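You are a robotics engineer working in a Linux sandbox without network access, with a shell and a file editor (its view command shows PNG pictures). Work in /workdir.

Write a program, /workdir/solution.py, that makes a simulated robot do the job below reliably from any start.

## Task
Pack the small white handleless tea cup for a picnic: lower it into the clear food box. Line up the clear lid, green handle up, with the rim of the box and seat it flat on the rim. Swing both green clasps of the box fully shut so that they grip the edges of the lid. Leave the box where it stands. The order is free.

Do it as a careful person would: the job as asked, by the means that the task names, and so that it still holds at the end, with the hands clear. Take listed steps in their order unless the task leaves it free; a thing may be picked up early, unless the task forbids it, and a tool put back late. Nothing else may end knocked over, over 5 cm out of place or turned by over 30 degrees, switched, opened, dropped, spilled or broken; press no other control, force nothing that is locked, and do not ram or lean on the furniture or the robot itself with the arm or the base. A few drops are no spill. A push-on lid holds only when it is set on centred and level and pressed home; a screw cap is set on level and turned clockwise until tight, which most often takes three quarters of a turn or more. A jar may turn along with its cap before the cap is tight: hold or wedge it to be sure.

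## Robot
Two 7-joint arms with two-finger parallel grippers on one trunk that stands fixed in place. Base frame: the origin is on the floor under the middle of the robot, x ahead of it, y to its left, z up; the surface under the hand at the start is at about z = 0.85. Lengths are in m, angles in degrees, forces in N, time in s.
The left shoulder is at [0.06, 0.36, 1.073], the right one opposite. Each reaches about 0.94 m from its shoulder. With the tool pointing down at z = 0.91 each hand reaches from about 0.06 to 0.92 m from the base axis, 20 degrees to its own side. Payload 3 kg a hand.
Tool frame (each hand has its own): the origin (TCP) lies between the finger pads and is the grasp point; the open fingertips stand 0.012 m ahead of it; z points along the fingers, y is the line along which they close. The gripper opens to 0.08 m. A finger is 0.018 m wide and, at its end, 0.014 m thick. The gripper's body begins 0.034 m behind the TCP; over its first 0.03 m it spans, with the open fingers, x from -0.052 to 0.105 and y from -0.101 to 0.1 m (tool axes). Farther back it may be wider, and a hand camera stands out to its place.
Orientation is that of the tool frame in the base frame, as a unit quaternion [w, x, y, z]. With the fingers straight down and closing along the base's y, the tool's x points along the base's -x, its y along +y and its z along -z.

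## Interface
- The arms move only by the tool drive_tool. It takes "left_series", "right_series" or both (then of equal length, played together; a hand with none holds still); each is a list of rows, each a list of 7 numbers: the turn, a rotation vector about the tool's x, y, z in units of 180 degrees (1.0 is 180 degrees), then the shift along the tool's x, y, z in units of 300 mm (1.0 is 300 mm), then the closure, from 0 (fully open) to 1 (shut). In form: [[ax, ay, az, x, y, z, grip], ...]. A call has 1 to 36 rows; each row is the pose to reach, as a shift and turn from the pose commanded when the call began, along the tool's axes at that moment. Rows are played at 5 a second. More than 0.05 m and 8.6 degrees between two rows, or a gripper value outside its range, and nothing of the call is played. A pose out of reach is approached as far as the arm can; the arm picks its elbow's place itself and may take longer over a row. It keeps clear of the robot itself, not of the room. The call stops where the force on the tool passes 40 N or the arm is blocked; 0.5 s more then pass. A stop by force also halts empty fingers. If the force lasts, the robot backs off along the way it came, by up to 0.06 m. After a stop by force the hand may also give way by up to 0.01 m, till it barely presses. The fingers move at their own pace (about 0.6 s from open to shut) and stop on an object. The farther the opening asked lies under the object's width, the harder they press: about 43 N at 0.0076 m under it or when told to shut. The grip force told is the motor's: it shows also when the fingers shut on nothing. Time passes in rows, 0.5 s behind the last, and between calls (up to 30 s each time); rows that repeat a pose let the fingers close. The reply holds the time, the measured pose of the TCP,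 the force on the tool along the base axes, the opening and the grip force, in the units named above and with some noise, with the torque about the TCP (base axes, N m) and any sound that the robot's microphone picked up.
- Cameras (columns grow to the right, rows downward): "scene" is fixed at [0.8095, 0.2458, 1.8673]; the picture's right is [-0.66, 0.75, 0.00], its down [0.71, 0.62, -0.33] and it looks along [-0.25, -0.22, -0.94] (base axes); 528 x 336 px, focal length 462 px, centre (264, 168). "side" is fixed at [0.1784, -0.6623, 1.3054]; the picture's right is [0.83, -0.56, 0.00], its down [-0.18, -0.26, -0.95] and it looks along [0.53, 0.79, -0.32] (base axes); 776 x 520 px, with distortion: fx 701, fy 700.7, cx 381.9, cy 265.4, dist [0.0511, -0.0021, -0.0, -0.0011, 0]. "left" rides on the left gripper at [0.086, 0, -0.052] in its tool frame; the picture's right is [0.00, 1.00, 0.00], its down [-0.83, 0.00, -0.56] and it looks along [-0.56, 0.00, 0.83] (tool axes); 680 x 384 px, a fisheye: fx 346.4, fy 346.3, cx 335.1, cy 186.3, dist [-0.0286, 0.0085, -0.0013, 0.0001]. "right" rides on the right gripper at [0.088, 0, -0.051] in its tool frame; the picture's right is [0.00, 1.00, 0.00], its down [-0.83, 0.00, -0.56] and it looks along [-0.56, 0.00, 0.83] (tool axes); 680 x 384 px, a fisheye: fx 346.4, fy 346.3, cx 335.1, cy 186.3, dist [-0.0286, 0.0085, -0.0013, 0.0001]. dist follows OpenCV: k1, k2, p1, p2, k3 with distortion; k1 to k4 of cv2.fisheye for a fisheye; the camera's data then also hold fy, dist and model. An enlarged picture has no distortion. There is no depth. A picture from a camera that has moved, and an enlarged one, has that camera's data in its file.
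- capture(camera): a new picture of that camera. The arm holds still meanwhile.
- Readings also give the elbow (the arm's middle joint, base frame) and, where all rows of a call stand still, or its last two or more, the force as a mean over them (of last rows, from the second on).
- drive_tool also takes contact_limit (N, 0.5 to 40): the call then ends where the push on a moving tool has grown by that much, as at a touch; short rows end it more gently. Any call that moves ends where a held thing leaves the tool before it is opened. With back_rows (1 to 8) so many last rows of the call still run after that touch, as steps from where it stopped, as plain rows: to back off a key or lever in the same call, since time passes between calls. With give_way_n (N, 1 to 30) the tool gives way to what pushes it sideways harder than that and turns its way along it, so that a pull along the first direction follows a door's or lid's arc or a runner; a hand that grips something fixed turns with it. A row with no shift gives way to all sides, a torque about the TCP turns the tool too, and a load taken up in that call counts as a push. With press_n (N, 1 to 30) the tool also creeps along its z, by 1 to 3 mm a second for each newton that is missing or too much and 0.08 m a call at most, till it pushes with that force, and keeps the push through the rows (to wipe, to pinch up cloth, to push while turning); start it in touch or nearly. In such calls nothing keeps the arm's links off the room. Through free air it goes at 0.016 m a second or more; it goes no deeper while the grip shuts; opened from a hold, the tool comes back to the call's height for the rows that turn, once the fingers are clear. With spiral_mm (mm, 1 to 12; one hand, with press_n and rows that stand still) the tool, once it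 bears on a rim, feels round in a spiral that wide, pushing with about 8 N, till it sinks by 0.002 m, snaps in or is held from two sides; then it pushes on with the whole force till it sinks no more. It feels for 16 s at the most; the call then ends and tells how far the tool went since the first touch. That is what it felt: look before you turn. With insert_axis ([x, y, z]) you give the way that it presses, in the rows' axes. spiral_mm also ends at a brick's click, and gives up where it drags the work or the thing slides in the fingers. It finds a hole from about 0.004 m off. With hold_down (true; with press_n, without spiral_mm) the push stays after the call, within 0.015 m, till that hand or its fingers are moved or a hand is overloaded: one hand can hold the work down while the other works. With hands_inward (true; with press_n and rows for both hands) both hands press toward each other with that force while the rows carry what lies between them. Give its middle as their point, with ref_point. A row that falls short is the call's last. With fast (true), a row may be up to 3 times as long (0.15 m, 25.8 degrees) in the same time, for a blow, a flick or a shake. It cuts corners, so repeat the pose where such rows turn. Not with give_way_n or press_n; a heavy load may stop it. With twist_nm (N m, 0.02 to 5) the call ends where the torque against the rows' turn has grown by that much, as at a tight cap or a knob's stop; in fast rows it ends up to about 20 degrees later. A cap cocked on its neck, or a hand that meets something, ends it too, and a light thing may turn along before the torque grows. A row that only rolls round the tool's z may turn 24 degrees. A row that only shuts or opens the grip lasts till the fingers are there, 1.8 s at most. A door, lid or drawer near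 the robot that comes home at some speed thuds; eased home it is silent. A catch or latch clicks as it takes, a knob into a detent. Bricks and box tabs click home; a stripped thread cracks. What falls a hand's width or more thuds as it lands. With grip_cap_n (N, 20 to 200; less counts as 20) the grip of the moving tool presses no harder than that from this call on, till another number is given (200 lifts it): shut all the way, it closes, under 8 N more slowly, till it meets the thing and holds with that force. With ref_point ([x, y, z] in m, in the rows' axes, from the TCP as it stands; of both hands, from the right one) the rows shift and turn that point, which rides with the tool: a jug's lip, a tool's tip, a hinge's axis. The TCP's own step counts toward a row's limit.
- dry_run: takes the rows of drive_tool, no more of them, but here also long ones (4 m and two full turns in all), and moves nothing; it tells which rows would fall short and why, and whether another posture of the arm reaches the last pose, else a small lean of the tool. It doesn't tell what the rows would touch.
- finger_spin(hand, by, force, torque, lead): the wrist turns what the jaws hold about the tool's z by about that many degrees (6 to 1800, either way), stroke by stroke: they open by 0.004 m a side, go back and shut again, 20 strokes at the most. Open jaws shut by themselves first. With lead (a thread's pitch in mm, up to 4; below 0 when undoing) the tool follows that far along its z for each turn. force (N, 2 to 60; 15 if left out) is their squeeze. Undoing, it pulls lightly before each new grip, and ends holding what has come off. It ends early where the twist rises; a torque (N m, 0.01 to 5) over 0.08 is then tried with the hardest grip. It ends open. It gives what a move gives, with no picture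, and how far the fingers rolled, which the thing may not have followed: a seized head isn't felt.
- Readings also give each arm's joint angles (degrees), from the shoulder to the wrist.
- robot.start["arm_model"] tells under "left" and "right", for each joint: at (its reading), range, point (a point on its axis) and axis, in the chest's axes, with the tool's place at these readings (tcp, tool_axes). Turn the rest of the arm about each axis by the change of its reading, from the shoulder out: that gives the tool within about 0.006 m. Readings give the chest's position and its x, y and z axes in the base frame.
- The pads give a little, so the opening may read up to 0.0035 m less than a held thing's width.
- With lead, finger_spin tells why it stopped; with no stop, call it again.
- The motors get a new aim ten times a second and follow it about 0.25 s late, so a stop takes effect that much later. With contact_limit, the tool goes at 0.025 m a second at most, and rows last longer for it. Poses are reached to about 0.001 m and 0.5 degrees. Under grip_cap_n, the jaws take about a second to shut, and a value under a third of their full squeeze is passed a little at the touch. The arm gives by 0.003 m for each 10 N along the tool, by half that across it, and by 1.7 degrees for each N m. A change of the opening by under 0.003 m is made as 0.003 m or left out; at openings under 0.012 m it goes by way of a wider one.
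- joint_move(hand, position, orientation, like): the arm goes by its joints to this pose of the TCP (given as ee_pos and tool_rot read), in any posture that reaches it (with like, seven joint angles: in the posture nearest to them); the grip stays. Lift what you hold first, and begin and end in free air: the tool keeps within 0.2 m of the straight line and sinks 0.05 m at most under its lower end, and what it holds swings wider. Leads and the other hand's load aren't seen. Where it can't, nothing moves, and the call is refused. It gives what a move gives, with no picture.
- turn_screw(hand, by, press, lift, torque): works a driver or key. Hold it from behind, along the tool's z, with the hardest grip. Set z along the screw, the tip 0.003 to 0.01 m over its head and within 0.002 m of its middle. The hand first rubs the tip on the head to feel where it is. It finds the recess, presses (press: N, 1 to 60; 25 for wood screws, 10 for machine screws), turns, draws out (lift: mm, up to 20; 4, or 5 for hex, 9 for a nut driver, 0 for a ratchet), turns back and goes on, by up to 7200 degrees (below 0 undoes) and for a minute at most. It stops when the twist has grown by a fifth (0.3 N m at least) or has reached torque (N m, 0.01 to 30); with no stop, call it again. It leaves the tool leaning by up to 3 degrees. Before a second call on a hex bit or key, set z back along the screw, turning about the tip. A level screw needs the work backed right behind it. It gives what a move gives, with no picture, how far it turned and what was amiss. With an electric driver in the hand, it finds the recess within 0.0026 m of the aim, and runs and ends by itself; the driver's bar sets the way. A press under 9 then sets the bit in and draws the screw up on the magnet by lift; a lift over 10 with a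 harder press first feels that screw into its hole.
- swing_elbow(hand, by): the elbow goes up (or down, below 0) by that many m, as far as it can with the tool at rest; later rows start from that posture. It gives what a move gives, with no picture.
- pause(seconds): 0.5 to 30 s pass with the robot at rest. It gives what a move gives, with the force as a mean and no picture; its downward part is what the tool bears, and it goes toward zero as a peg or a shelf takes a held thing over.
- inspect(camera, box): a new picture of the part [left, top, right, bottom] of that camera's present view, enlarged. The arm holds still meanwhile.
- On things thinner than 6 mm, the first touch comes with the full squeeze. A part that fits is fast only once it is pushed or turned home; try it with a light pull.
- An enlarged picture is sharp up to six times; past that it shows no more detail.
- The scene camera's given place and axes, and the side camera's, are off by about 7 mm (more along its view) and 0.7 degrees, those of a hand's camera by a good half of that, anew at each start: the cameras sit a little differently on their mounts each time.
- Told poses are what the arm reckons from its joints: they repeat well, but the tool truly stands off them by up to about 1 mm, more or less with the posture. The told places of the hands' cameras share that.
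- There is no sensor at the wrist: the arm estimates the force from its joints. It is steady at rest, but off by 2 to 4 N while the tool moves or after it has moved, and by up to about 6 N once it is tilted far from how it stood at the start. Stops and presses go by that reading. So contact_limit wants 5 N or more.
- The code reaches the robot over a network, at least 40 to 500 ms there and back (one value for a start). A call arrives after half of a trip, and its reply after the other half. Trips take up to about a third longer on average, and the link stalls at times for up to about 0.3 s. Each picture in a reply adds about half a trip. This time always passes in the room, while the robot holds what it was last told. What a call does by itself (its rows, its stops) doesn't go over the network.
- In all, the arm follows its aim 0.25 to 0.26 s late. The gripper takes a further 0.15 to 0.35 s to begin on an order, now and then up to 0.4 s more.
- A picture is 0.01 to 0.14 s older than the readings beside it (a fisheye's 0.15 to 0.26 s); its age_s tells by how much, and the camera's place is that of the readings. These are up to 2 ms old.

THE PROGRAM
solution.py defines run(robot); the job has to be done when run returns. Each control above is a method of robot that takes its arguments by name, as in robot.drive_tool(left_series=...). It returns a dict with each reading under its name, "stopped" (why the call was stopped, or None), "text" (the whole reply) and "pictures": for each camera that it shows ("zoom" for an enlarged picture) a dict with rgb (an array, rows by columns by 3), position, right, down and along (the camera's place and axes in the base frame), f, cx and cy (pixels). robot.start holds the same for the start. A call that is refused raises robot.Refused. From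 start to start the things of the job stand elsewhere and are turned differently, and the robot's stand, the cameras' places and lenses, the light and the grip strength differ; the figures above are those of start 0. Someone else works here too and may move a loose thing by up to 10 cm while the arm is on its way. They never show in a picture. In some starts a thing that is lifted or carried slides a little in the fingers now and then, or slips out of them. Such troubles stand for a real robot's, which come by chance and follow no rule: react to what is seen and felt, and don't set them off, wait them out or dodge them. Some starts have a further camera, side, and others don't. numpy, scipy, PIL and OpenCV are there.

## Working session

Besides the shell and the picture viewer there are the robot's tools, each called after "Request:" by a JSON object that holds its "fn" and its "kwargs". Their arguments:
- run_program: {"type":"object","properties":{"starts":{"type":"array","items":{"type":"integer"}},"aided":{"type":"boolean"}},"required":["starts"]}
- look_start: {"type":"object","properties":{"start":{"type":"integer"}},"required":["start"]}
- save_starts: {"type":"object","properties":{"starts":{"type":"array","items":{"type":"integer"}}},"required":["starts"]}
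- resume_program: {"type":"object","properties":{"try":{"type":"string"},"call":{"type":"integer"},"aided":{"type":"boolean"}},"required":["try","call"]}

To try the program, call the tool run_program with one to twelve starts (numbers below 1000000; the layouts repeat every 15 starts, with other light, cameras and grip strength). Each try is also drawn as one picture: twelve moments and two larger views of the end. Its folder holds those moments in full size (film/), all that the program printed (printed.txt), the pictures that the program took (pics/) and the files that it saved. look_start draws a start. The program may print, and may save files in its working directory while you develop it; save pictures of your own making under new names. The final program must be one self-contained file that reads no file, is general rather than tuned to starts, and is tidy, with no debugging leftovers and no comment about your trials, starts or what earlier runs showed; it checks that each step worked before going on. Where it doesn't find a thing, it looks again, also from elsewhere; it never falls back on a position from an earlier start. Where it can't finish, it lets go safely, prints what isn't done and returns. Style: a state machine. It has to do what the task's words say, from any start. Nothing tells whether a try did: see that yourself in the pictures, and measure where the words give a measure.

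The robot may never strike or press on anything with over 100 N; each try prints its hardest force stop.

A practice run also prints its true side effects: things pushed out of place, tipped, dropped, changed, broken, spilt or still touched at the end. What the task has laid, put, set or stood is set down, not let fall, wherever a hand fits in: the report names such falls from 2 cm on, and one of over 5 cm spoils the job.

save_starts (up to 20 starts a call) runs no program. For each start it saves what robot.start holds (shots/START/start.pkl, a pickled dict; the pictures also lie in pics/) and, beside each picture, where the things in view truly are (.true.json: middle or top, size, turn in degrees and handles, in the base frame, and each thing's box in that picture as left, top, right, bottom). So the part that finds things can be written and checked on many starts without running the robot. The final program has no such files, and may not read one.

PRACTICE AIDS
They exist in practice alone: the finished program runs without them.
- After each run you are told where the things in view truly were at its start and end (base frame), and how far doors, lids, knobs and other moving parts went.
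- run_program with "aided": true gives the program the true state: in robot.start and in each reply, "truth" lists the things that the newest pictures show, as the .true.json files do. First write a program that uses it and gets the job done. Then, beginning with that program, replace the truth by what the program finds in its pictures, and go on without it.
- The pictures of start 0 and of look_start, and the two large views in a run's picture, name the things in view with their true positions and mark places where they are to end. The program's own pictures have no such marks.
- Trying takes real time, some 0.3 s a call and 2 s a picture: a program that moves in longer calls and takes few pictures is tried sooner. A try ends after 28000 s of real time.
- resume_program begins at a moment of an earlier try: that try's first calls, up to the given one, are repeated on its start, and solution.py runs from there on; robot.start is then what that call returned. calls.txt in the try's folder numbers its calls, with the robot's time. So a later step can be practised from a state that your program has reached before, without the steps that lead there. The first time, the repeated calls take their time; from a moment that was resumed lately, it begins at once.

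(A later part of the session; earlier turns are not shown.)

Request:
{"fn": "run_program", "kwargs": {"starts": [100,101,102,103,104,105,106,107,108,109,110,111], "aided": false}}

```text
start 100: the program ran to its end; ended at 219 s after 126 calls; force stops 0; side effects: none; picture: runs/032_start100/film.png
truly, at the start (base frame, m): small tea cup middle [0.51, 0.259, 0.885], turned 66.0 degrees; clear food box middle [0.561, -0.029, 0.891], turned -179.0 degrees; clear box lid middle [0.635, -0.249, 0.869], turned -52.0 degrees; clear box top [0.561, -0.029, 0.933], turned -179.0 degrees; green box clasp middle [0.564, -0.132, 0.913], turned to 100.0 degrees (shut 0.0, open 150.0); green box clasp middle [0.558, 0.074, 0.913], turned to 100.0 degrees (shut 0.0, open 150.0); mug middle [0.81, 0.18, 0.897], turned 110.0 degrees; plastic board middle [0.82, 0.43, 0.855], turned -88.0 degrees; teaspoon middle [0.89, 0.24, 0.857], turned -5.0 degrees; lid middle [0.985, 0.29, 0.949], turned -70.0 degrees; tumbler middle [0.95, 0.17, 0.896], turned -90.0 degrees
truly, at the end (base frame, m): small tea cup middle [0.561, -0.03, 0.889], turned 68.0 degrees; clear food box middle [0.561, -0.03, 0.891], turned -178.0 degrees; clear box lid middle [0.561, -0.03, 0.947], turned 2.0 degrees; clear box top [0.561, -0.03, 0.933], turned -178.0 degrees; green box clasp middle [0.564, -0.116, 0.932], turned to 0.0 degrees (shut 0.0, open 150.0); green box clasp middle [0.559, 0.056, 0.932], turned to -0.0 degrees (shut 0.0, open 150.0)
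truly, parts that move: green box clasp turns from 0 (shut) to 150 (open) degrees: 100 at the start, 100 to 100.1 on the way, 100.1 at the end; green box clasp turns from 0 (shut) to 150 (open) degrees: 100 at the start, -0 to 100 on the way, -0 at the end; top drawer unit drawer slides from 0 (shut) to 663 (open) mm: 0 at the start, 0 to 0 on the way, 0 at the end; second drawer unit drawer slides from 0 (shut) to 663 (open) mm: 0 at the start, 0 to 0 on the way, 0 at the end; green box clasp turns from 0 (shut) to 150 (open) degrees: 100 at the start, 56.7 to 100.1 on the way, 56.7 at the end; green box clasp turns from 0 (shut) to 150 (open) degrees: 54.6 at the start, 54.6 to 54.6 on the way, 54.6 at the end; green box clasp turns from 0 (shut) to 150 (open) degrees: 100.1 at the start, 100.1 to 100.1 on the way, 100.1 at the end; green box clasp turns from 0 (shut) to 150 (open) degrees: 7.3 at the start, 0.1 to 7.3 on the way, 0.1 at the end
The cup is packed, the lid is seated and both clasps are shut.

start 101: the program ran to its end; ended at 234 s after 135 calls; force stops 0; side effects: none; picture: runs/032_start101/film.png
truly, at the start (base frame, m): small tea cup middle [0.759, 0.262, 0.885], turned 114.0 degrees; clear food box middle [0.663, 0.109, 0.891], turned 130.0 degrees; clear box lid middle [0.751, -0.249, 0.869], turned 37.0 degrees; clear box top [0.663, 0.109, 0.933], turned 130.0 degrees; green box clasp middle [0.585, 0.042, 0.913], turned to 100.0 degrees (shut 0.0, open 150.0); green box clasp middle [0.741, 0.175, 0.913], turned to 100.0 degrees (shut 0.0, open 150.0)
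truly, at the end (base frame, m): small tea cup middle [0.661, 0.108, 0.889], turned -160.0 degrees; clear food box middle [0.662, 0.109, 0.891], turned 131.0 degrees; clear box lid middle [0.662, 0.108, 0.947], turned -49.0 degrees; clear box top [0.662, 0.109, 0.933], turned 131.0 degrees; green box clasp middle [0.597, 0.052, 0.932], turned to -0.0 degrees (shut 0.0, open 150.0); green box clasp middle [0.728, 0.165, 0.932], turned to -0.0 degrees (shut 0.0, open 150.0)
truly, parts that move: green box clasp turns from 0 (shut) to 150 (open) degrees: 100 at the start, 100 to 100 on the way, 100 at the end; green box clasp turns from 0 (shut) to 150 (open) degrees: 100 at the start, 100 to 100 on the way, 100 at the end; top drawer unit drawer slides from 0 (shut) to 663 (open) mm: 0 at the start, 0 to 0 on the way, 0 at the end; kettle switch turns from 0 (shut) to 14 (open) degrees: 0 at the start, 0 to 0 on the way, 0 at the end; second drawer unit drawer slides from 0 (shut) to 663 (open) mm: 0 at the start, 0 to 0 on the way, 0 at the end; green box clasp turns from 0 (shut) to 150 (open) degrees: 100.1 at the start, 100.1 to 100.1 on the way, 100.1 at the end; green box clasp turns from 0 (shut) to 150 (open) degrees: 59.1 at the start, 59.1 to 59.1 on the way, 59.1 at the end; green box clasp turns from 0 (shut) to 150 (open) degrees: 13.9 at the start, -0 to 13.9 on the way, -0 at the end
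The cup is packed, the lid is seated and both clasps are shut.

start 102: the program ran to its end; ended at 231 s after 129 calls; force stops 0; side effects: none; picture: runs/032_start102/film.png
truly, at the start (base frame, m): small tea cup middle [0.742, 0.242, 0.885], turned 96.0 degrees; clear food box middle [0.65, -0.01, 0.891], turned 114.0 degrees; clear box lid middle [0.683, -0.209, 0.869], turned 180.0 degrees; clear box top [0.65, -0.01, 0.933], turned 114.0 degrees; green box clasp middle [0.556, -0.051, 0.913], turned to 100.0 degrees (shut 0.0, open 150.0); green box clasp middle [0.744, 0.031, 0.913], turned to 100.0 degrees (shut 0.0, open 150.0); mug middle [0.86, 0.23, 0.897], turned 110.0 degrees
truly, at the end (base frame, m): small tea cup middle [0.648, -0.012, 0.889], turned -1.0 degrees; clear food box middle [0.648, -0.011, 0.891], turned 114.0 degrees; clear box lid middle [0.648, -0.012, 0.947], turned 114.0 degrees; clear box top [0.648, -0.011, 0.933], turned 114.0 degrees; green box clasp middle [0.569, -0.045, 0.932], turned to -0.0 degrees (shut 0.0, open 150.0); green box clasp middle [0.727, 0.023, 0.932], turned to 0.0 degrees (shut 0.0, open 150.0)
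truly, parts that move: green box clasp turns from 0 (shut) to 150 (open) degrees: 100 at the start, 100 to 100 on the way, 100 at the end; green box clasp turns from 0 (shut) to 150 (open) degrees: 100 at the start, 100 to 100 on the way, 100 at the end; top drawer unit drawer slides from 0 (shut) to 663 (open) mm: 0 at the start, 0 to 0 on the way, 0 at the end; second drawer unit drawer slides from 0 (shut) to 663 (open) mm: 0 at the start, 0 to 0 on the way, 0 at the end; green box clasp turns from 0 (shut) to 150 (open) degrees: 100.1 at the start, 100.1 to 100.1 on the way, 100.1 at the end; green box clasp turns from 0 (shut) to 150 (open) degrees: 60.5 at the start, 60.5 to 60.5 on the way, 60.5 at the end; green box clasp turns from 0 (shut) to 150 (open) degrees: 100.1 at the start, 100.1 to 100.1 on the way, 100.1 at the end; green box clasp turns from 0 (shut) to 150 (open) degrees: 17.6 at the start, 0.1 to 17.6 on the way, 0.1 at the end
The cup is packed, the lid is seated and both clasps are shut.

start 103: the program ran to its end; ended at 196 s after 126 calls; force stops 0; side effects: none; picture: runs/032_start103/film.png
truly, at the start (base frame, m): small tea cup middle [0.601, 0.332, 0.885], turned -130.0 degrees; clear food box middle [0.611, 0.042, 0.891], turned 116.0 degrees; clear box lid middle [0.629, -0.252, 0.869], turned -136.0 degrees; clear box top [0.611, 0.042, 0.933], turned 116.0 degrees; green box clasp middle [0.519, -0.003, 0.913], turned to 100.0 degrees (shut 0.0, open 150.0); green box clasp middle [0.703, 0.087, 0.913], turned to 100.0 degrees (shut 0.0, open 150.0)
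truly, at the end (base frame, m): small tea cup middle [0.613, 0.042, 0.889], turned -165.0 degrees; clear food box middle [0.613, 0.043, 0.891], turned 116.0 degrees; clear box lid middle [0.613, 0.042, 0.947], turned 116.0 degrees; clear box top [0.613, 0.043, 0.933], turned 116.0 degrees; green box clasp middle [0.535, 0.005, 0.932], turned to 0.1 degrees (shut 0.0, open 150.0); green box clasp middle [0.69, 0.08, 0.932], turned to 0.0 degrees (shut 0.0, open 150.0)
truly, parts that move: green box clasp turns from 0 (shut) to 150 (open) degrees: 100 at the start, 100 to 100.1 on the way, 100.1 at the end; green box clasp turns from 0 (shut) to 150 (open) degrees: 100 at the start, 100 to 100.1 on the way, 100.1 at the end; top drawer unit drawer slides from 0 (shut) to 663 (open) mm: 0 at the start, 0 to 0 on the way, 0 at the end; right pot cupboard door turns from 0 (shut) to 108 (open) degrees: 0 at the start, 0 to 0 on the way, 0 at the end; second drawer unit drawer slides from 0 (shut) to 663 (open) mm: 0 at the start, 0 to 0 on the way, 0 at the end; green box clasp turns from 0 (shut) to 150 (open) degrees: 100.1 at the start, 100.1 to 100.1 on the way, 100.1 at the end; green box clasp turns from 0 (shut) to 150 (open) degrees: 54.8 at the start, 0.1 to 54.8 on the way, 0.1 at the end; green box clasp turns from 0 (shut) to 150 (open) degrees: 61.9 at the start, 61.9 to 61.9 on the way, 61.9 at the end
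The cup is packed, the lid is seated and both clasps are shut.

start 104: the program ran to its end; ended at 193 s after 129 calls; force stops 0; side effects: none; picture: runs/032_start104/film.png
truly, at the start (base frame, m): small tea cup middle [0.702, 0.219, 0.885], turned -101.0 degrees; clear food box middle [0.663, 0.003, 0.891], turned -70.0 degrees; clear box lid middle [0.619, -0.24, 0.869], turned -94.0 degrees; clear box top [0.663, 0.003, 0.933], turned -70.0 degrees; green box clasp middle [0.76, 0.037, 0.913], turned to 100.0 degrees (shut 0.0, open 150.0); green box clasp middle [0.566, -0.032, 0.913], turned to 100.0 degrees (shut 0.0, open 150.0); mug middle [0.86, 0.18, 0.897], turned 110.0 degrees
truly, at the end (base frame, m): small tea cup middle [0.659, -0.002, 0.889], turned 173.0 degrees; clear food box middle [0.659, 0.0, 0.891], turned -71.0 degrees; clear box lid middle [0.659, 0.0, 0.947], turned -71.0 degrees; clear box top [0.659, 0.0, 0.933], turned -71.0 degrees; green box clasp middle [0.74, 0.029, 0.932], turned to -0.0 degrees (shut 0.0, open 150.0); green box clasp middle [0.577, -0.028, 0.932], turned to 0.1 degrees (shut 0.0, open 150.0)
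truly, parts that move: green box clasp turns from 0 (shut) to 150 (open) degrees: 100 at the start, 100 to 100 on the way, 100 at the end; green box clasp turns from 0 (shut) to 150 (open) degrees: 100 at the start, 100 to 100 on the way, 100 at the end; top drawer unit drawer slides from 0 (shut) to 663 (open) mm: 0 at the start, 0 to 0 on the way, 0 at the end; kettle switch turns from 0 (shut) to 14 (open) degrees: 0 at the start, 0 to 0 on the way, 0 at the end; second drawer unit drawer slides from 0 (shut) to 663 (open) mm: 0 at the start, 0 to 0 on the way, 0 at the end; green box clasp turns from 0 (shut) to 150 (open) degrees: 100 at the start, 100 to 100 on the way, 100 at the end; green box clasp turns from 0 (shut) to 150 (open) degrees: 100 at the start, 100 to 100 on the way, 100 at the end; green box clasp turns from 0 (shut) to 150 (open) degrees: 65.7 at the start, 5.7 to 65.7 on the way, 5.7 at the end
The cup is packed, the lid is seated and both clasps are shut.

start 105: the program ran to its end; ended at 218 s after 137 calls; force stops 0; side effects: none; picture: runs/032_start105/film.png
truly, at the start (base frame, m): small tea cup middle [0.676, 0.275, 0.885], turned 34.0 degrees; clear food box middle [0.642, 0.108, 0.891], turned 165.0 degrees; clear box lid middle [0.685, -0.167, 0.869], turned -177.0 degrees; clear box top [0.642, 0.108, 0.933], turned 165.0 degrees; green box clasp middle [0.615, 0.009, 0.913], turned to 100.0 degrees (shut 0.0, open 150.0); green box clasp middle [0.669, 0.207, 0.913], turned to 100.0 degrees (shut 0.0, open 150.0)
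truly, at the end (base frame, m): small tea cup middle [0.643, 0.106, 0.889], turned -28.0 degrees; clear food box middle [0.642, 0.107, 0.891], turned 165.0 degrees; clear box lid middle [0.642, 0.107, 0.947], turned 165.0 degrees; clear box top [0.642, 0.107, 0.933], turned 165.0 degrees; green box clasp middle [0.619, 0.024, 0.932], turned to -0.0 degrees (shut 0.0, open 150.0); green box clasp middle [0.665, 0.19, 0.932], turned to 0.0 degrees (shut 0.0, open 150.0)
truly, parts that move: green box clasp turns from 0 (shut) to 150 (open) degrees: 100 at the start, -0 to 100 on the way, -0 at the end; green box clasp turns from 0 (shut) to 150 (open) degrees: 100 at the start, 0 to 100.1 on the way, 0 at the end; top drawer unit drawer slides from 0 (shut) to 663 (open) mm: 0 at the start, 0 to 0 on the way, 0 at the end; kettle switch turns from 0 (shut) to 14 (open) degrees: 0 at the start, 0 to 0 on the way, 0 at the end; second drawer unit drawer slides from 0 (shut) to 663 (open) mm: 0 at the start, 0 to 0 on the way, 0 at the end; green box clasp turns from 0 (shut) to 150 (open) degrees: 100 at the start, 100 to 100.1 on the way, 100.1 at the end; green box clasp turns from 0 (shut) to 150 (open) degrees: 100.1 at the start, 100.1 to 100.1 on the way, 100.1 at the end; green box clasp turns from 0 (shut) to 150 (open) degrees: 57 at the start, 0.1 to 57 on the way, 0.1 at the end
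The cup is packed, the lid is seated and both clasps are shut.

start 106: the program ran to its end; ended at 230 s after 130 calls; force stops 0; side effects: none; picture: runs/032_start106/film.png
truly, at the start (base frame, m): small tea cup middle [0.574, 0.367, 0.885], turned -90.0 degrees; clear food box middle [0.561, 0.079, 0.891], turned 179.0 degrees; clear box lid middle [0.572, -0.207, 0.869], turned -11.0 degrees; clear box top [0.561, 0.079, 0.933], turned 179.0 degrees; green box clasp middle [0.559, -0.024, 0.913], turned to 100.0 degrees (shut 0.0, open 150.0); green box clasp middle [0.563, 0.182, 0.913], turned to 100.0 degrees (shut 0.0, open 150.0)
truly, at the end (base frame, m): small tea cup middle [0.561, 0.081, 0.889], turned -92.0 degrees; clear food box middle [0.561, 0.081, 0.891], turned 179.0 degrees; clear box lid middle [0.562, 0.08, 0.947], turned -1.0 degrees; clear box top [0.561, 0.081, 0.933], turned 179.0 degrees; green box clasp middle [0.559, -0.006, 0.932], turned to 0.1 degrees (shut 0.0, open 150.0); green box clasp middle [0.563, 0.167, 0.932], turned to 0.0 degrees (shut 0.0, open 150.0)
truly, parts that move: green box clasp turns from 0 (shut) to 150 (open) degrees: 100 at the start, 100 to 100.1 on the way, 100.1 at the end; green box clasp turns from 0 (shut) to 150 (open) degrees: 100 at the start, 100 to 100.1 on the way, 100.1 at the end; top drawer unit drawer slides from 0 (shut) to 663 (open) mm: 0 at the start, 0 to 0 on the way, 0 at the end; right pot cupboard door turns from 0 (shut) to 108 (open) degrees: 0 at the start, 0 to 0 on the way, 0 at the end; second drawer unit drawer slides from 0 (shut) to 663 (open) mm: 0 at the start, 0 to 0 on the way, 0 at the end; green box clasp turns from 0 (shut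) to 150 (open) degrees: 100.1 at the start, 100.1 to 100.1 on the way, 100.1 at the end; green box clasp turns from 0 (shut) to 150 (open) degrees: 56 at the start, 56 to 56 on the way, 56 at the end; green box clasp turns from 0 (shut) to 150 (open) degrees: 100.1 at the start, 100.1 to 100.1 on the way, 100.1 at the end
The cup is packed, the lid is seated and both clasps are shut.

start 107: the program ran to its end; ended at 219 s after 127 calls; force stops 0; side effects: none; picture: runs/032_start107/film.png
truly, at the start (base frame, m): small tea cup middle [0.58, 0.189, 0.885], turned 139.0 degrees; clear food box middle [0.603, 0.021, 0.891], turned -163.0 degrees; clear box lid middle [0.669, -0.186, 0.869], turned -171.0 degrees; clear box top [0.603, 0.021, 0.933], turned -163.0 degrees; green box clasp middle [0.633, -0.077, 0.913], turned to 100.0 degrees (shut 0.0, open 150.0); green box clasp middle [0.573, 0.119, 0.913], turned to 100.0 degrees (shut 0.0, open 150.0)
truly, at the end (base frame, m): small tea cup middle [0.605, 0.018, 0.889], turned 95.0 degrees; clear food box middle [0.604, 0.019, 0.891], turned -163.0 degrees; clear box lid middle [0.603, 0.02, 0.947], turned -163.0 degrees; clear box top [0.604, 0.019, 0.933], turned -163.0 degrees; green box clasp middle [0.629, -0.063, 0.932], turned to 0.0 degrees (shut 0.0, open 150.0); green box clasp middle [0.579, 0.102, 0.932], turned to 0.0 degrees (shut 0.0, open 150.0)
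truly, parts that move: green box clasp turns from 0 (shut) to 150 (open) degrees: 100 at the start, 100 to 100 on the way, 100 at the end; green box clasp turns from 0 (shut) to 150 (open) degrees: 100 at the start, 100 to 100.1 on the way, 100.1 at the end; top drawer unit drawer slides from 0 (shut) to 663 (open) mm: 0 at the start, 0 to 0 on the way, 0 at the end; second drawer unit drawer slides from 0 (shut) to 663 (open) mm: 0 at the start, 0 to 0 on the way, 0 at the end; green box clasp turns from 0 (shut) to 150 (open) degrees: 100 at the start, 100 to 100.1 on the way, 100.1 at the end; green box clasp turns from 0 (shut) to 150 (open) degrees: 56.8 at the start, 0.1 to 56.8 on the way, 0.1 at the end; green box clasp turns from 0 (shut) to 150 (open) degrees: 100.1 at the start, 100.1 to 100.1 on the way, 100.1 at the end; green box clasp turns from 0 (shut) to 150 (open) degrees: 100.1 at the start, 100.1 to 100.1 on the way, 100.1 at the end
The cup is packed, the lid is seated and both clasps are shut.

start 108: the program ran to its end; ended at 223 s after 155 calls; force stops 0; side effects: none; picture: runs/032_start108/film.png
truly, at the start (base frame, m): small tea cup middle [0.591, 0.328, 0.885], turned 176.0 degrees; clear food box middle [0.621, 0.183, 0.891], turned 161.0 degrees; clear box lid middle [0.616, -0.102, 0.869], turned -106.0 degrees; clear box top [0.621, 0.183, 0.933], turned 161.0 degrees; green box clasp middle [0.587, 0.086, 0.913], turned to 100.0 degrees (shut 0.0, open 150.0); green box clasp middle [0.655, 0.28, 0.913], turned to 100.0 degrees (shut 0.0, open 150.0)
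truly, at the end (base frame, m): small tea cup middle [0.621, 0.183, 0.889], turned -172.0 degrees; clear food box middle [0.621, 0.183, 0.891], turned 161.0 degrees; clear box lid middle [0.621, 0.183, 0.947], turned 162.0 degrees; clear box top [0.621, 0.183, 0.933], turned 161.0 degrees; green box clasp middle [0.594, 0.101, 0.932], turned to -0.0 degrees (shut 0.0, open 150.0); green box clasp middle [0.649, 0.265, 0.932], turned to -0.0 degrees (shut 0.0, open 150.0)
truly, parts that move: green box clasp turns from 0 (shut) to 150 (open) degrees: 100 at the start, 7.1 to 100.1 on the way, 7.1 at the end; green box clasp turns from 0 (shut) to 150 (open) degrees: 100 at the start, -0 to 100.1 on the way, -0 at the end; top drawer unit drawer slides from 0 (shut) to 663 (open) mm: 0 at the start, 0 to 0 on the way, 0 at the end; second drawer unit drawer slides from 0 (shut) to 663 (open) mm: 0 at the start, 0 to 0 on the way, 0 at the end; green box clasp turns from 0 (shut) to 150 (open) degrees: 100.1 at the start, 100.1 to 100.1 on the way, 100.1 at the end; green box clasp turns from 0 (shut) to 150 (open) degrees: 57.2 at the start, -0 to 57.2 on the way, -0 at the end; green box clasp turns from 0 (shut) to 150 (open) degrees: 100.1 at the start, 100.1 to 100.1 on the way, 100.1 at the end; green box clasp turns from 0 (shut) to 150 (open) degrees: -0 at the start, -0 to -0 on the way, -0 at the end
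The cup is packed, the lid is seated and both clasps are shut.

start 109: the program ran to its end; ended at 256 s after 143 calls; force stops 0; side effects: none; picture: runs/032_start109/film.png
truly, at the start (base frame, m): small tea cup middle [0.635, 0.311, 0.885], turned 112.0 degrees; clear food box middle [0.632, 0.18, 0.891], turned 87.0 degrees; clear box lid middle [0.563, -0.075, 0.869], turned 140.0 degrees; clear box top [0.632, 0.18, 0.933], turned 87.0 degrees; green box clasp middle [0.529, 0.185, 0.913], turned to 100.0 degrees (shut 0.0, open 150.0); green box clasp middle [0.735, 0.175, 0.913], turned to 100.0 degrees (shut 0.0, open 150.0); lunch plate middle [0.85, -0.02, 0.862], turned -90.0 degrees; mug middle [0.81, 0.18, 0.897], turned 110.0 degrees
truly, at the end (base frame, m): small tea cup middle [0.63, 0.177, 0.889], turned -12.0 degrees; clear food box middle [0.63, 0.18, 0.891], turned 87.0 degrees; clear box lid middle [0.63, 0.18, 0.947], turned -93.0 degrees; clear box top [0.63, 0.18, 0.933], turned 87.0 degrees; green box clasp middle [0.544, 0.185, 0.932], turned to 0.1 degrees (shut 0.0, open 150.0); green box clasp middle [0.716, 0.176, 0.932], turned to -0.0 degrees (shut 0.0, open 150.0)
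truly, parts that move: green box clasp turns from 0 (shut) to 150 (open) degrees: 100 at the start, 100 to 100.1 on the way, 100.1 at the end; green box clasp turns from 0 (shut) to 150 (open) degrees: 100 at the start, 100 to 100.1 on the way, 100.1 at the end; top drawer unit drawer slides from 0 (shut) to 663 (open) mm: 0 at the start, 0 to 0 on the way, 0 at the end; kettle switch turns from 0 (shut) to 14 (open) degrees: 0 at the start, 0 to 0 on the way, 0 at the end; second drawer unit drawer slides from 0 (shut) to 663 (open) mm: 0 at the start, 0 to 0 on the way, 0 at the end; green box clasp turns from 0 (shut) to 150 (open) degrees: 100.1 at the start, 100.1 to 100.1 on the way, 100.1 at the end; green box clasp turns from 0 (shut) to 150 (open) degrees: 62.7 at the start, 62.7 to 62.7 on the way, 62.7 at the end; green box clasp turns from 0 (shut) to 150 (open) degrees: 100.1 at the start, 100.1 to 100.1 on the way, 100.1 at the end
pick lid: the lid is not where it was
The cup is packed, the lid is seated and both clasps are shut.

start 110: the program ran to its end; ended at 208 s after 130 calls; force stops 0; side effects: none; picture: runs/032_start110/film.png
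truly, at the start (base frame, m): small tea cup middle [0.73, 0.152, 0.885], turned -30.0 degrees; clear food box middle [0.616, -0.002, 0.891], turned 179.0 degrees; clear box lid middle [0.59, -0.241, 0.869], turned 38.0 degrees; clear box top [0.616, -0.002, 0.933], turned 179.0 degrees; green box clasp middle [0.614, -0.105, 0.913], turned to 100.0 degrees (shut 0.0, open 150.0); green box clasp middle [0.618, 0.101, 0.913], turned to 100.0 degrees (shut 0.0, open 150.0)
truly, at the end (base frame, m): small tea cup middle [0.616, 0.001, 0.889], turned 118.0 degrees; clear food box middle [0.617, -0.001, 0.891], turned 179.0 degrees; clear box lid middle [0.617, -0.001, 0.947], turned -1.0 degrees; clear box top [0.617, -0.001, 0.933], turned 179.0 degrees; green box clasp middle [0.615, -0.087, 0.932], turned to 0.1 degrees (shut 0.0, open 150.0); green box clasp middle [0.618, 0.085, 0.932], turned to 0.0 degrees (shut 0.0, open 150.0)
truly, parts that move: green box clasp turns from 0 (shut) to 150 (open) degrees: 100 at the start, 100 to 100 on the way, 100 at the end; green box clasp turns from 0 (shut) to 150 (open) degrees: 100 at the start, 100 to 100 on the way, 100 at the end; top drawer unit drawer slides from 0 (shut) to 663 (open) mm: 0 at the start, 0 to 0 on the way, 0 at the end; second drawer unit drawer slides from 0 (shut) to 663 (open) mm: 0 at the start, 0 to 0 on the way, 0 at the end; green box clasp turns from 0 (shut) to 150 (open) degrees: 100.1 at the start, 100.1 to 100.1 on the way, 100.1 at the end; green box clasp turns from 0 (shut) to 150 (open) degrees: 56.8 at the start, 0.1 to 56.8 on the way, 0.1 at the end; green box clasp turns from 0 (shut) to 150 (open) degrees: 55.1 at the start, 0.1 to 55.1 on the way, 0.1 at the end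; green box clasp turns from 0 (shut) to 150 (open) degrees: 0 at the start, 0 to 0 on the way, 0 at the end
The cup is packed, the lid is seated and both clasps are shut.

start 111: the program ran to its end; ended at 206 s after 133 calls; force stops 0; side effects: none; picture: runs/032_start111/film.png
truly, at the start (base frame, m): small tea cup middle [0.531, 0.29, 0.885], turned -38.0 degrees; clear food box middle [0.616, 0.077, 0.891], turned -140.0 degrees; clear box lid middle [0.526, -0.147, 0.869], turned -3.0 degrees; clear box top [0.616, 0.077, 0.933], turned -140.0 degrees; green box clasp middle [0.682, -0.002, 0.913], turned to 100.0 degrees (shut 0.0, open 150.0); green box clasp middle [0.55, 0.155, 0.913], turned to 100.0 degrees (shut 0.0, open 150.0); plastic board middle [0.82, 0.43, 0.855], turned -88.0 degrees
truly, at the end (base frame, m): small tea cup middle [0.617, 0.074, 0.889], turned -178.0 degrees; clear food box middle [0.617, 0.075, 0.891], turned -140.0 degrees; clear box lid middle [0.617, 0.075, 0.947], turned 40.0 degrees; clear box top [0.617, 0.075, 0.933], turned -140.0 degrees; green box clasp middle [0.673, 0.009, 0.932], turned to 0.0 degrees (shut 0.0, open 150.0); green box clasp middle [0.561, 0.141, 0.932], turned to 0.1 degrees (shut 0.0, open 150.0)
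truly, parts that move: green box clasp turns from 0 (shut) to 150 (open) degrees: 100 at the start, 100 to 100.1 on the way, 100.1 at the end; green box clasp turns from 0 (shut) to 150 (open) degrees: 100 at the start, 100 to 100.1 on the way, 100.1 at the end; top drawer unit drawer slides from 0 (shut) to 663 (open) mm: 0 at the start, 0 to 0 on the way, 0 at the end; right pot cupboard door turns from 0 (shut) to 108 (open) degrees: 0 at the start, 0 to 0 on the way, 0 at the end; second drawer unit drawer slides from 0 (shut) to 663 (open) mm: 0 at the start, 0 to 0 on the way, 0 at the end; green box clasp turns from 0 (shut) to 150 (open) degrees: 55.4 at the start, 0.1 to 55.4 on the way, 0.1 at the end; green box clasp turns from 0 (shut) to 150 (open) degrees: 100.1 at the start, 100.1 to 100.1 on the way, 100.1 at the end; green box clasp turns from 0 (shut) to 150 (open) degrees: 0 at the start, 0 to 0 on the way, 0 at the end
The cup is packed, the lid is seated and both clasps are shut.
```

View /workdir/runs/032_start109/film.png

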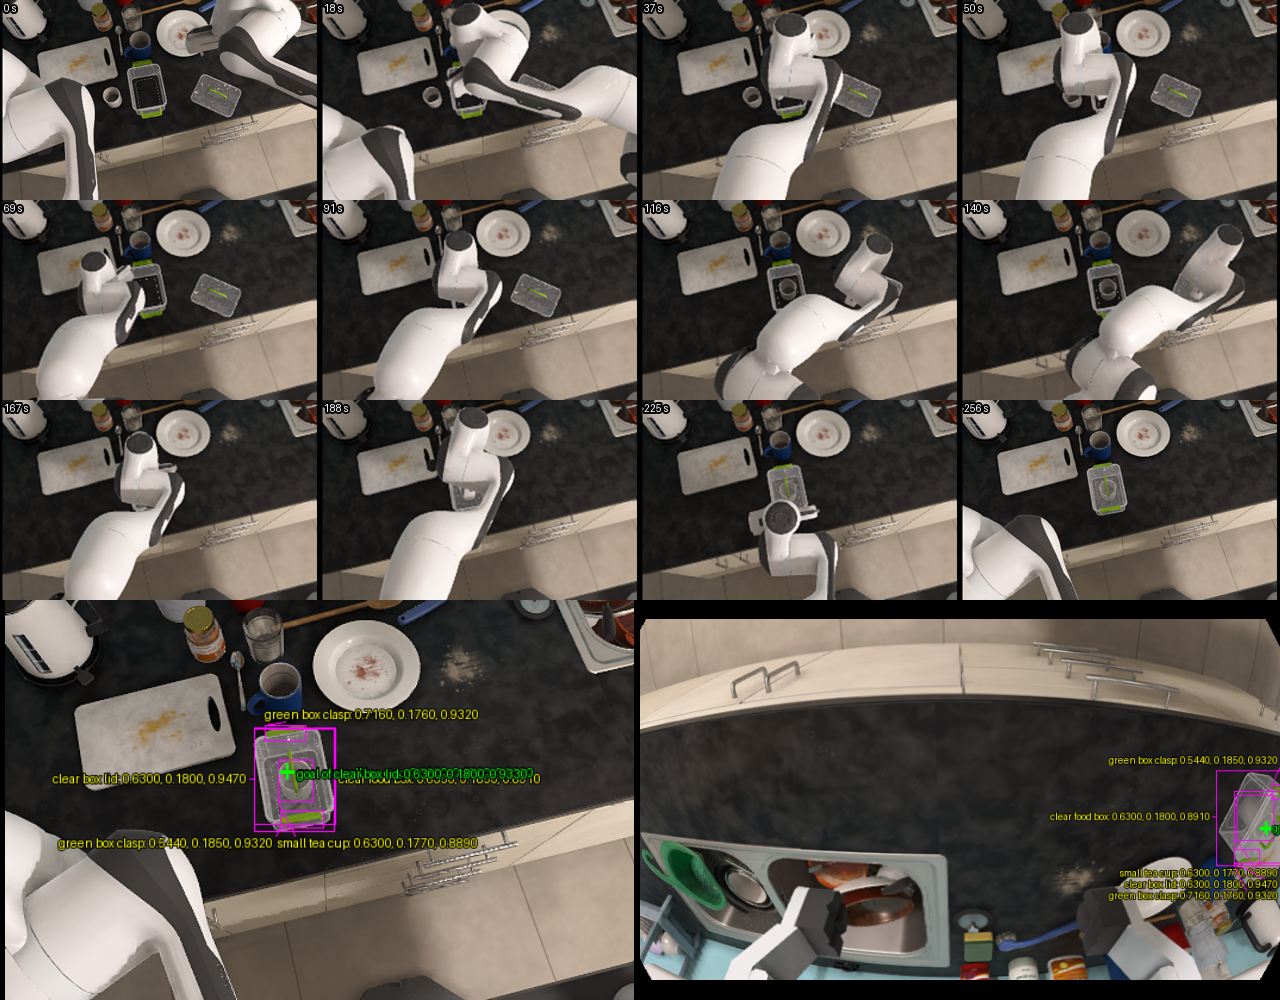

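View /workdir/runs/032_start104/film.png

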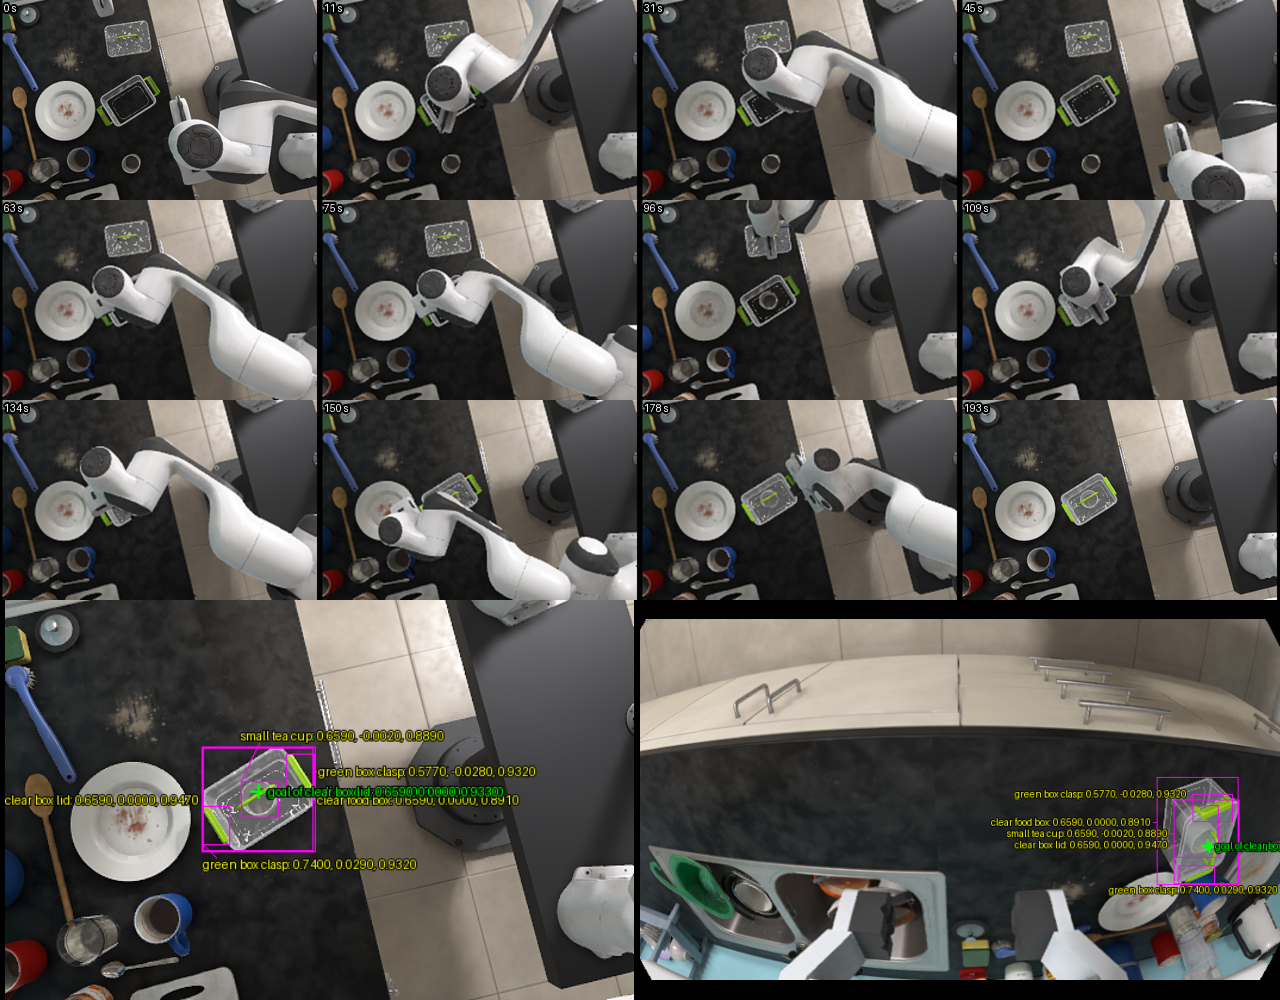

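```bash
cd /workdir; ls runs/032_start109 runs/032_start109/pics runs/032_start109/film; for d in runs/032_start1*; do echo $d $(cat $d/printed.txt | tr '\n' '|'); done
```

```text
runs/032_start109:
calls.txt
film
film.png
pics
printed.txt
solution.py

runs/032_start109/film:
00_0s.png
01_18s.png
02_37s.png
03_50s.png
04_69s.png
05_91s.png
06_116s.png
07_140s.png
08_167s.png
09_188s.png
10_225s.png
11_256s.png

runs/032_start109/pics:
000_left.json
000_left.png
000_right.json
000_right.png
000_scene.json
000_scene.png
000_side.json
000_side.png
005_right.json
005_right.png
009_right.json
009_right.png
013_right.json
013_right.png
016_right.json
016_right.png
020_right.json
020_right.png
027_left.json
027_left.png
031_left.json
031_left.png
034_left.json
034_left.png
038_left.json
038_left.png
042_left.json
042_left.png
048_left.json
048_left.png
057_left.json
057_left.png
068_left.json
068_left.png
073_right.json
073_right.png
081_left.json
081_left.png
087_right.json
087_right.png
096_left.json
096_left.png
100_left.json
100_left.png
104_left.json
104_left.png
110_left.json
110_left.png
113_left.json
113_left.png
130_left.json
130_left.png
136_left.json
136_left.png
152_left.json
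152_left.png
158_left.json
158_left.png
172_left.json
172_left.png
runs/032_start100 The cup is packed, the lid is seated and both clasps are shut.|
runs/032_start101 The cup is packed, the lid is seated and both clasps are shut.|
runs/032_start102 The cup is packed, the lid is seated and both clasps are shut.|
runs/032_start103 The cup is packed, the lid is seated and both clasps are shut.|
runs/032_start104 The cup is packed, the lid is seated and both clasps are shut.|
runs/032_start105 The cup is packed, the lid is seated and both clasps are shut.|
runs/032_start106 The cup is packed, the lid is seated and both clasps are shut.|
runs/032_start107 The cup is packed, the lid is seated and both clasps are shut.|
runs/032_start108 The cup is packed, the lid is seated and both clasps are shut.|
runs/032_start109 pick lid: the lid is not where it was|The cup is packed, the lid is seated and both clasps are shut.|
runs/032_start110 The cup is packed, the lid is seated and both clasps are shut.|
runs/032_start111 The cup is packed, the lid is seated and both clasps are shut.|
```

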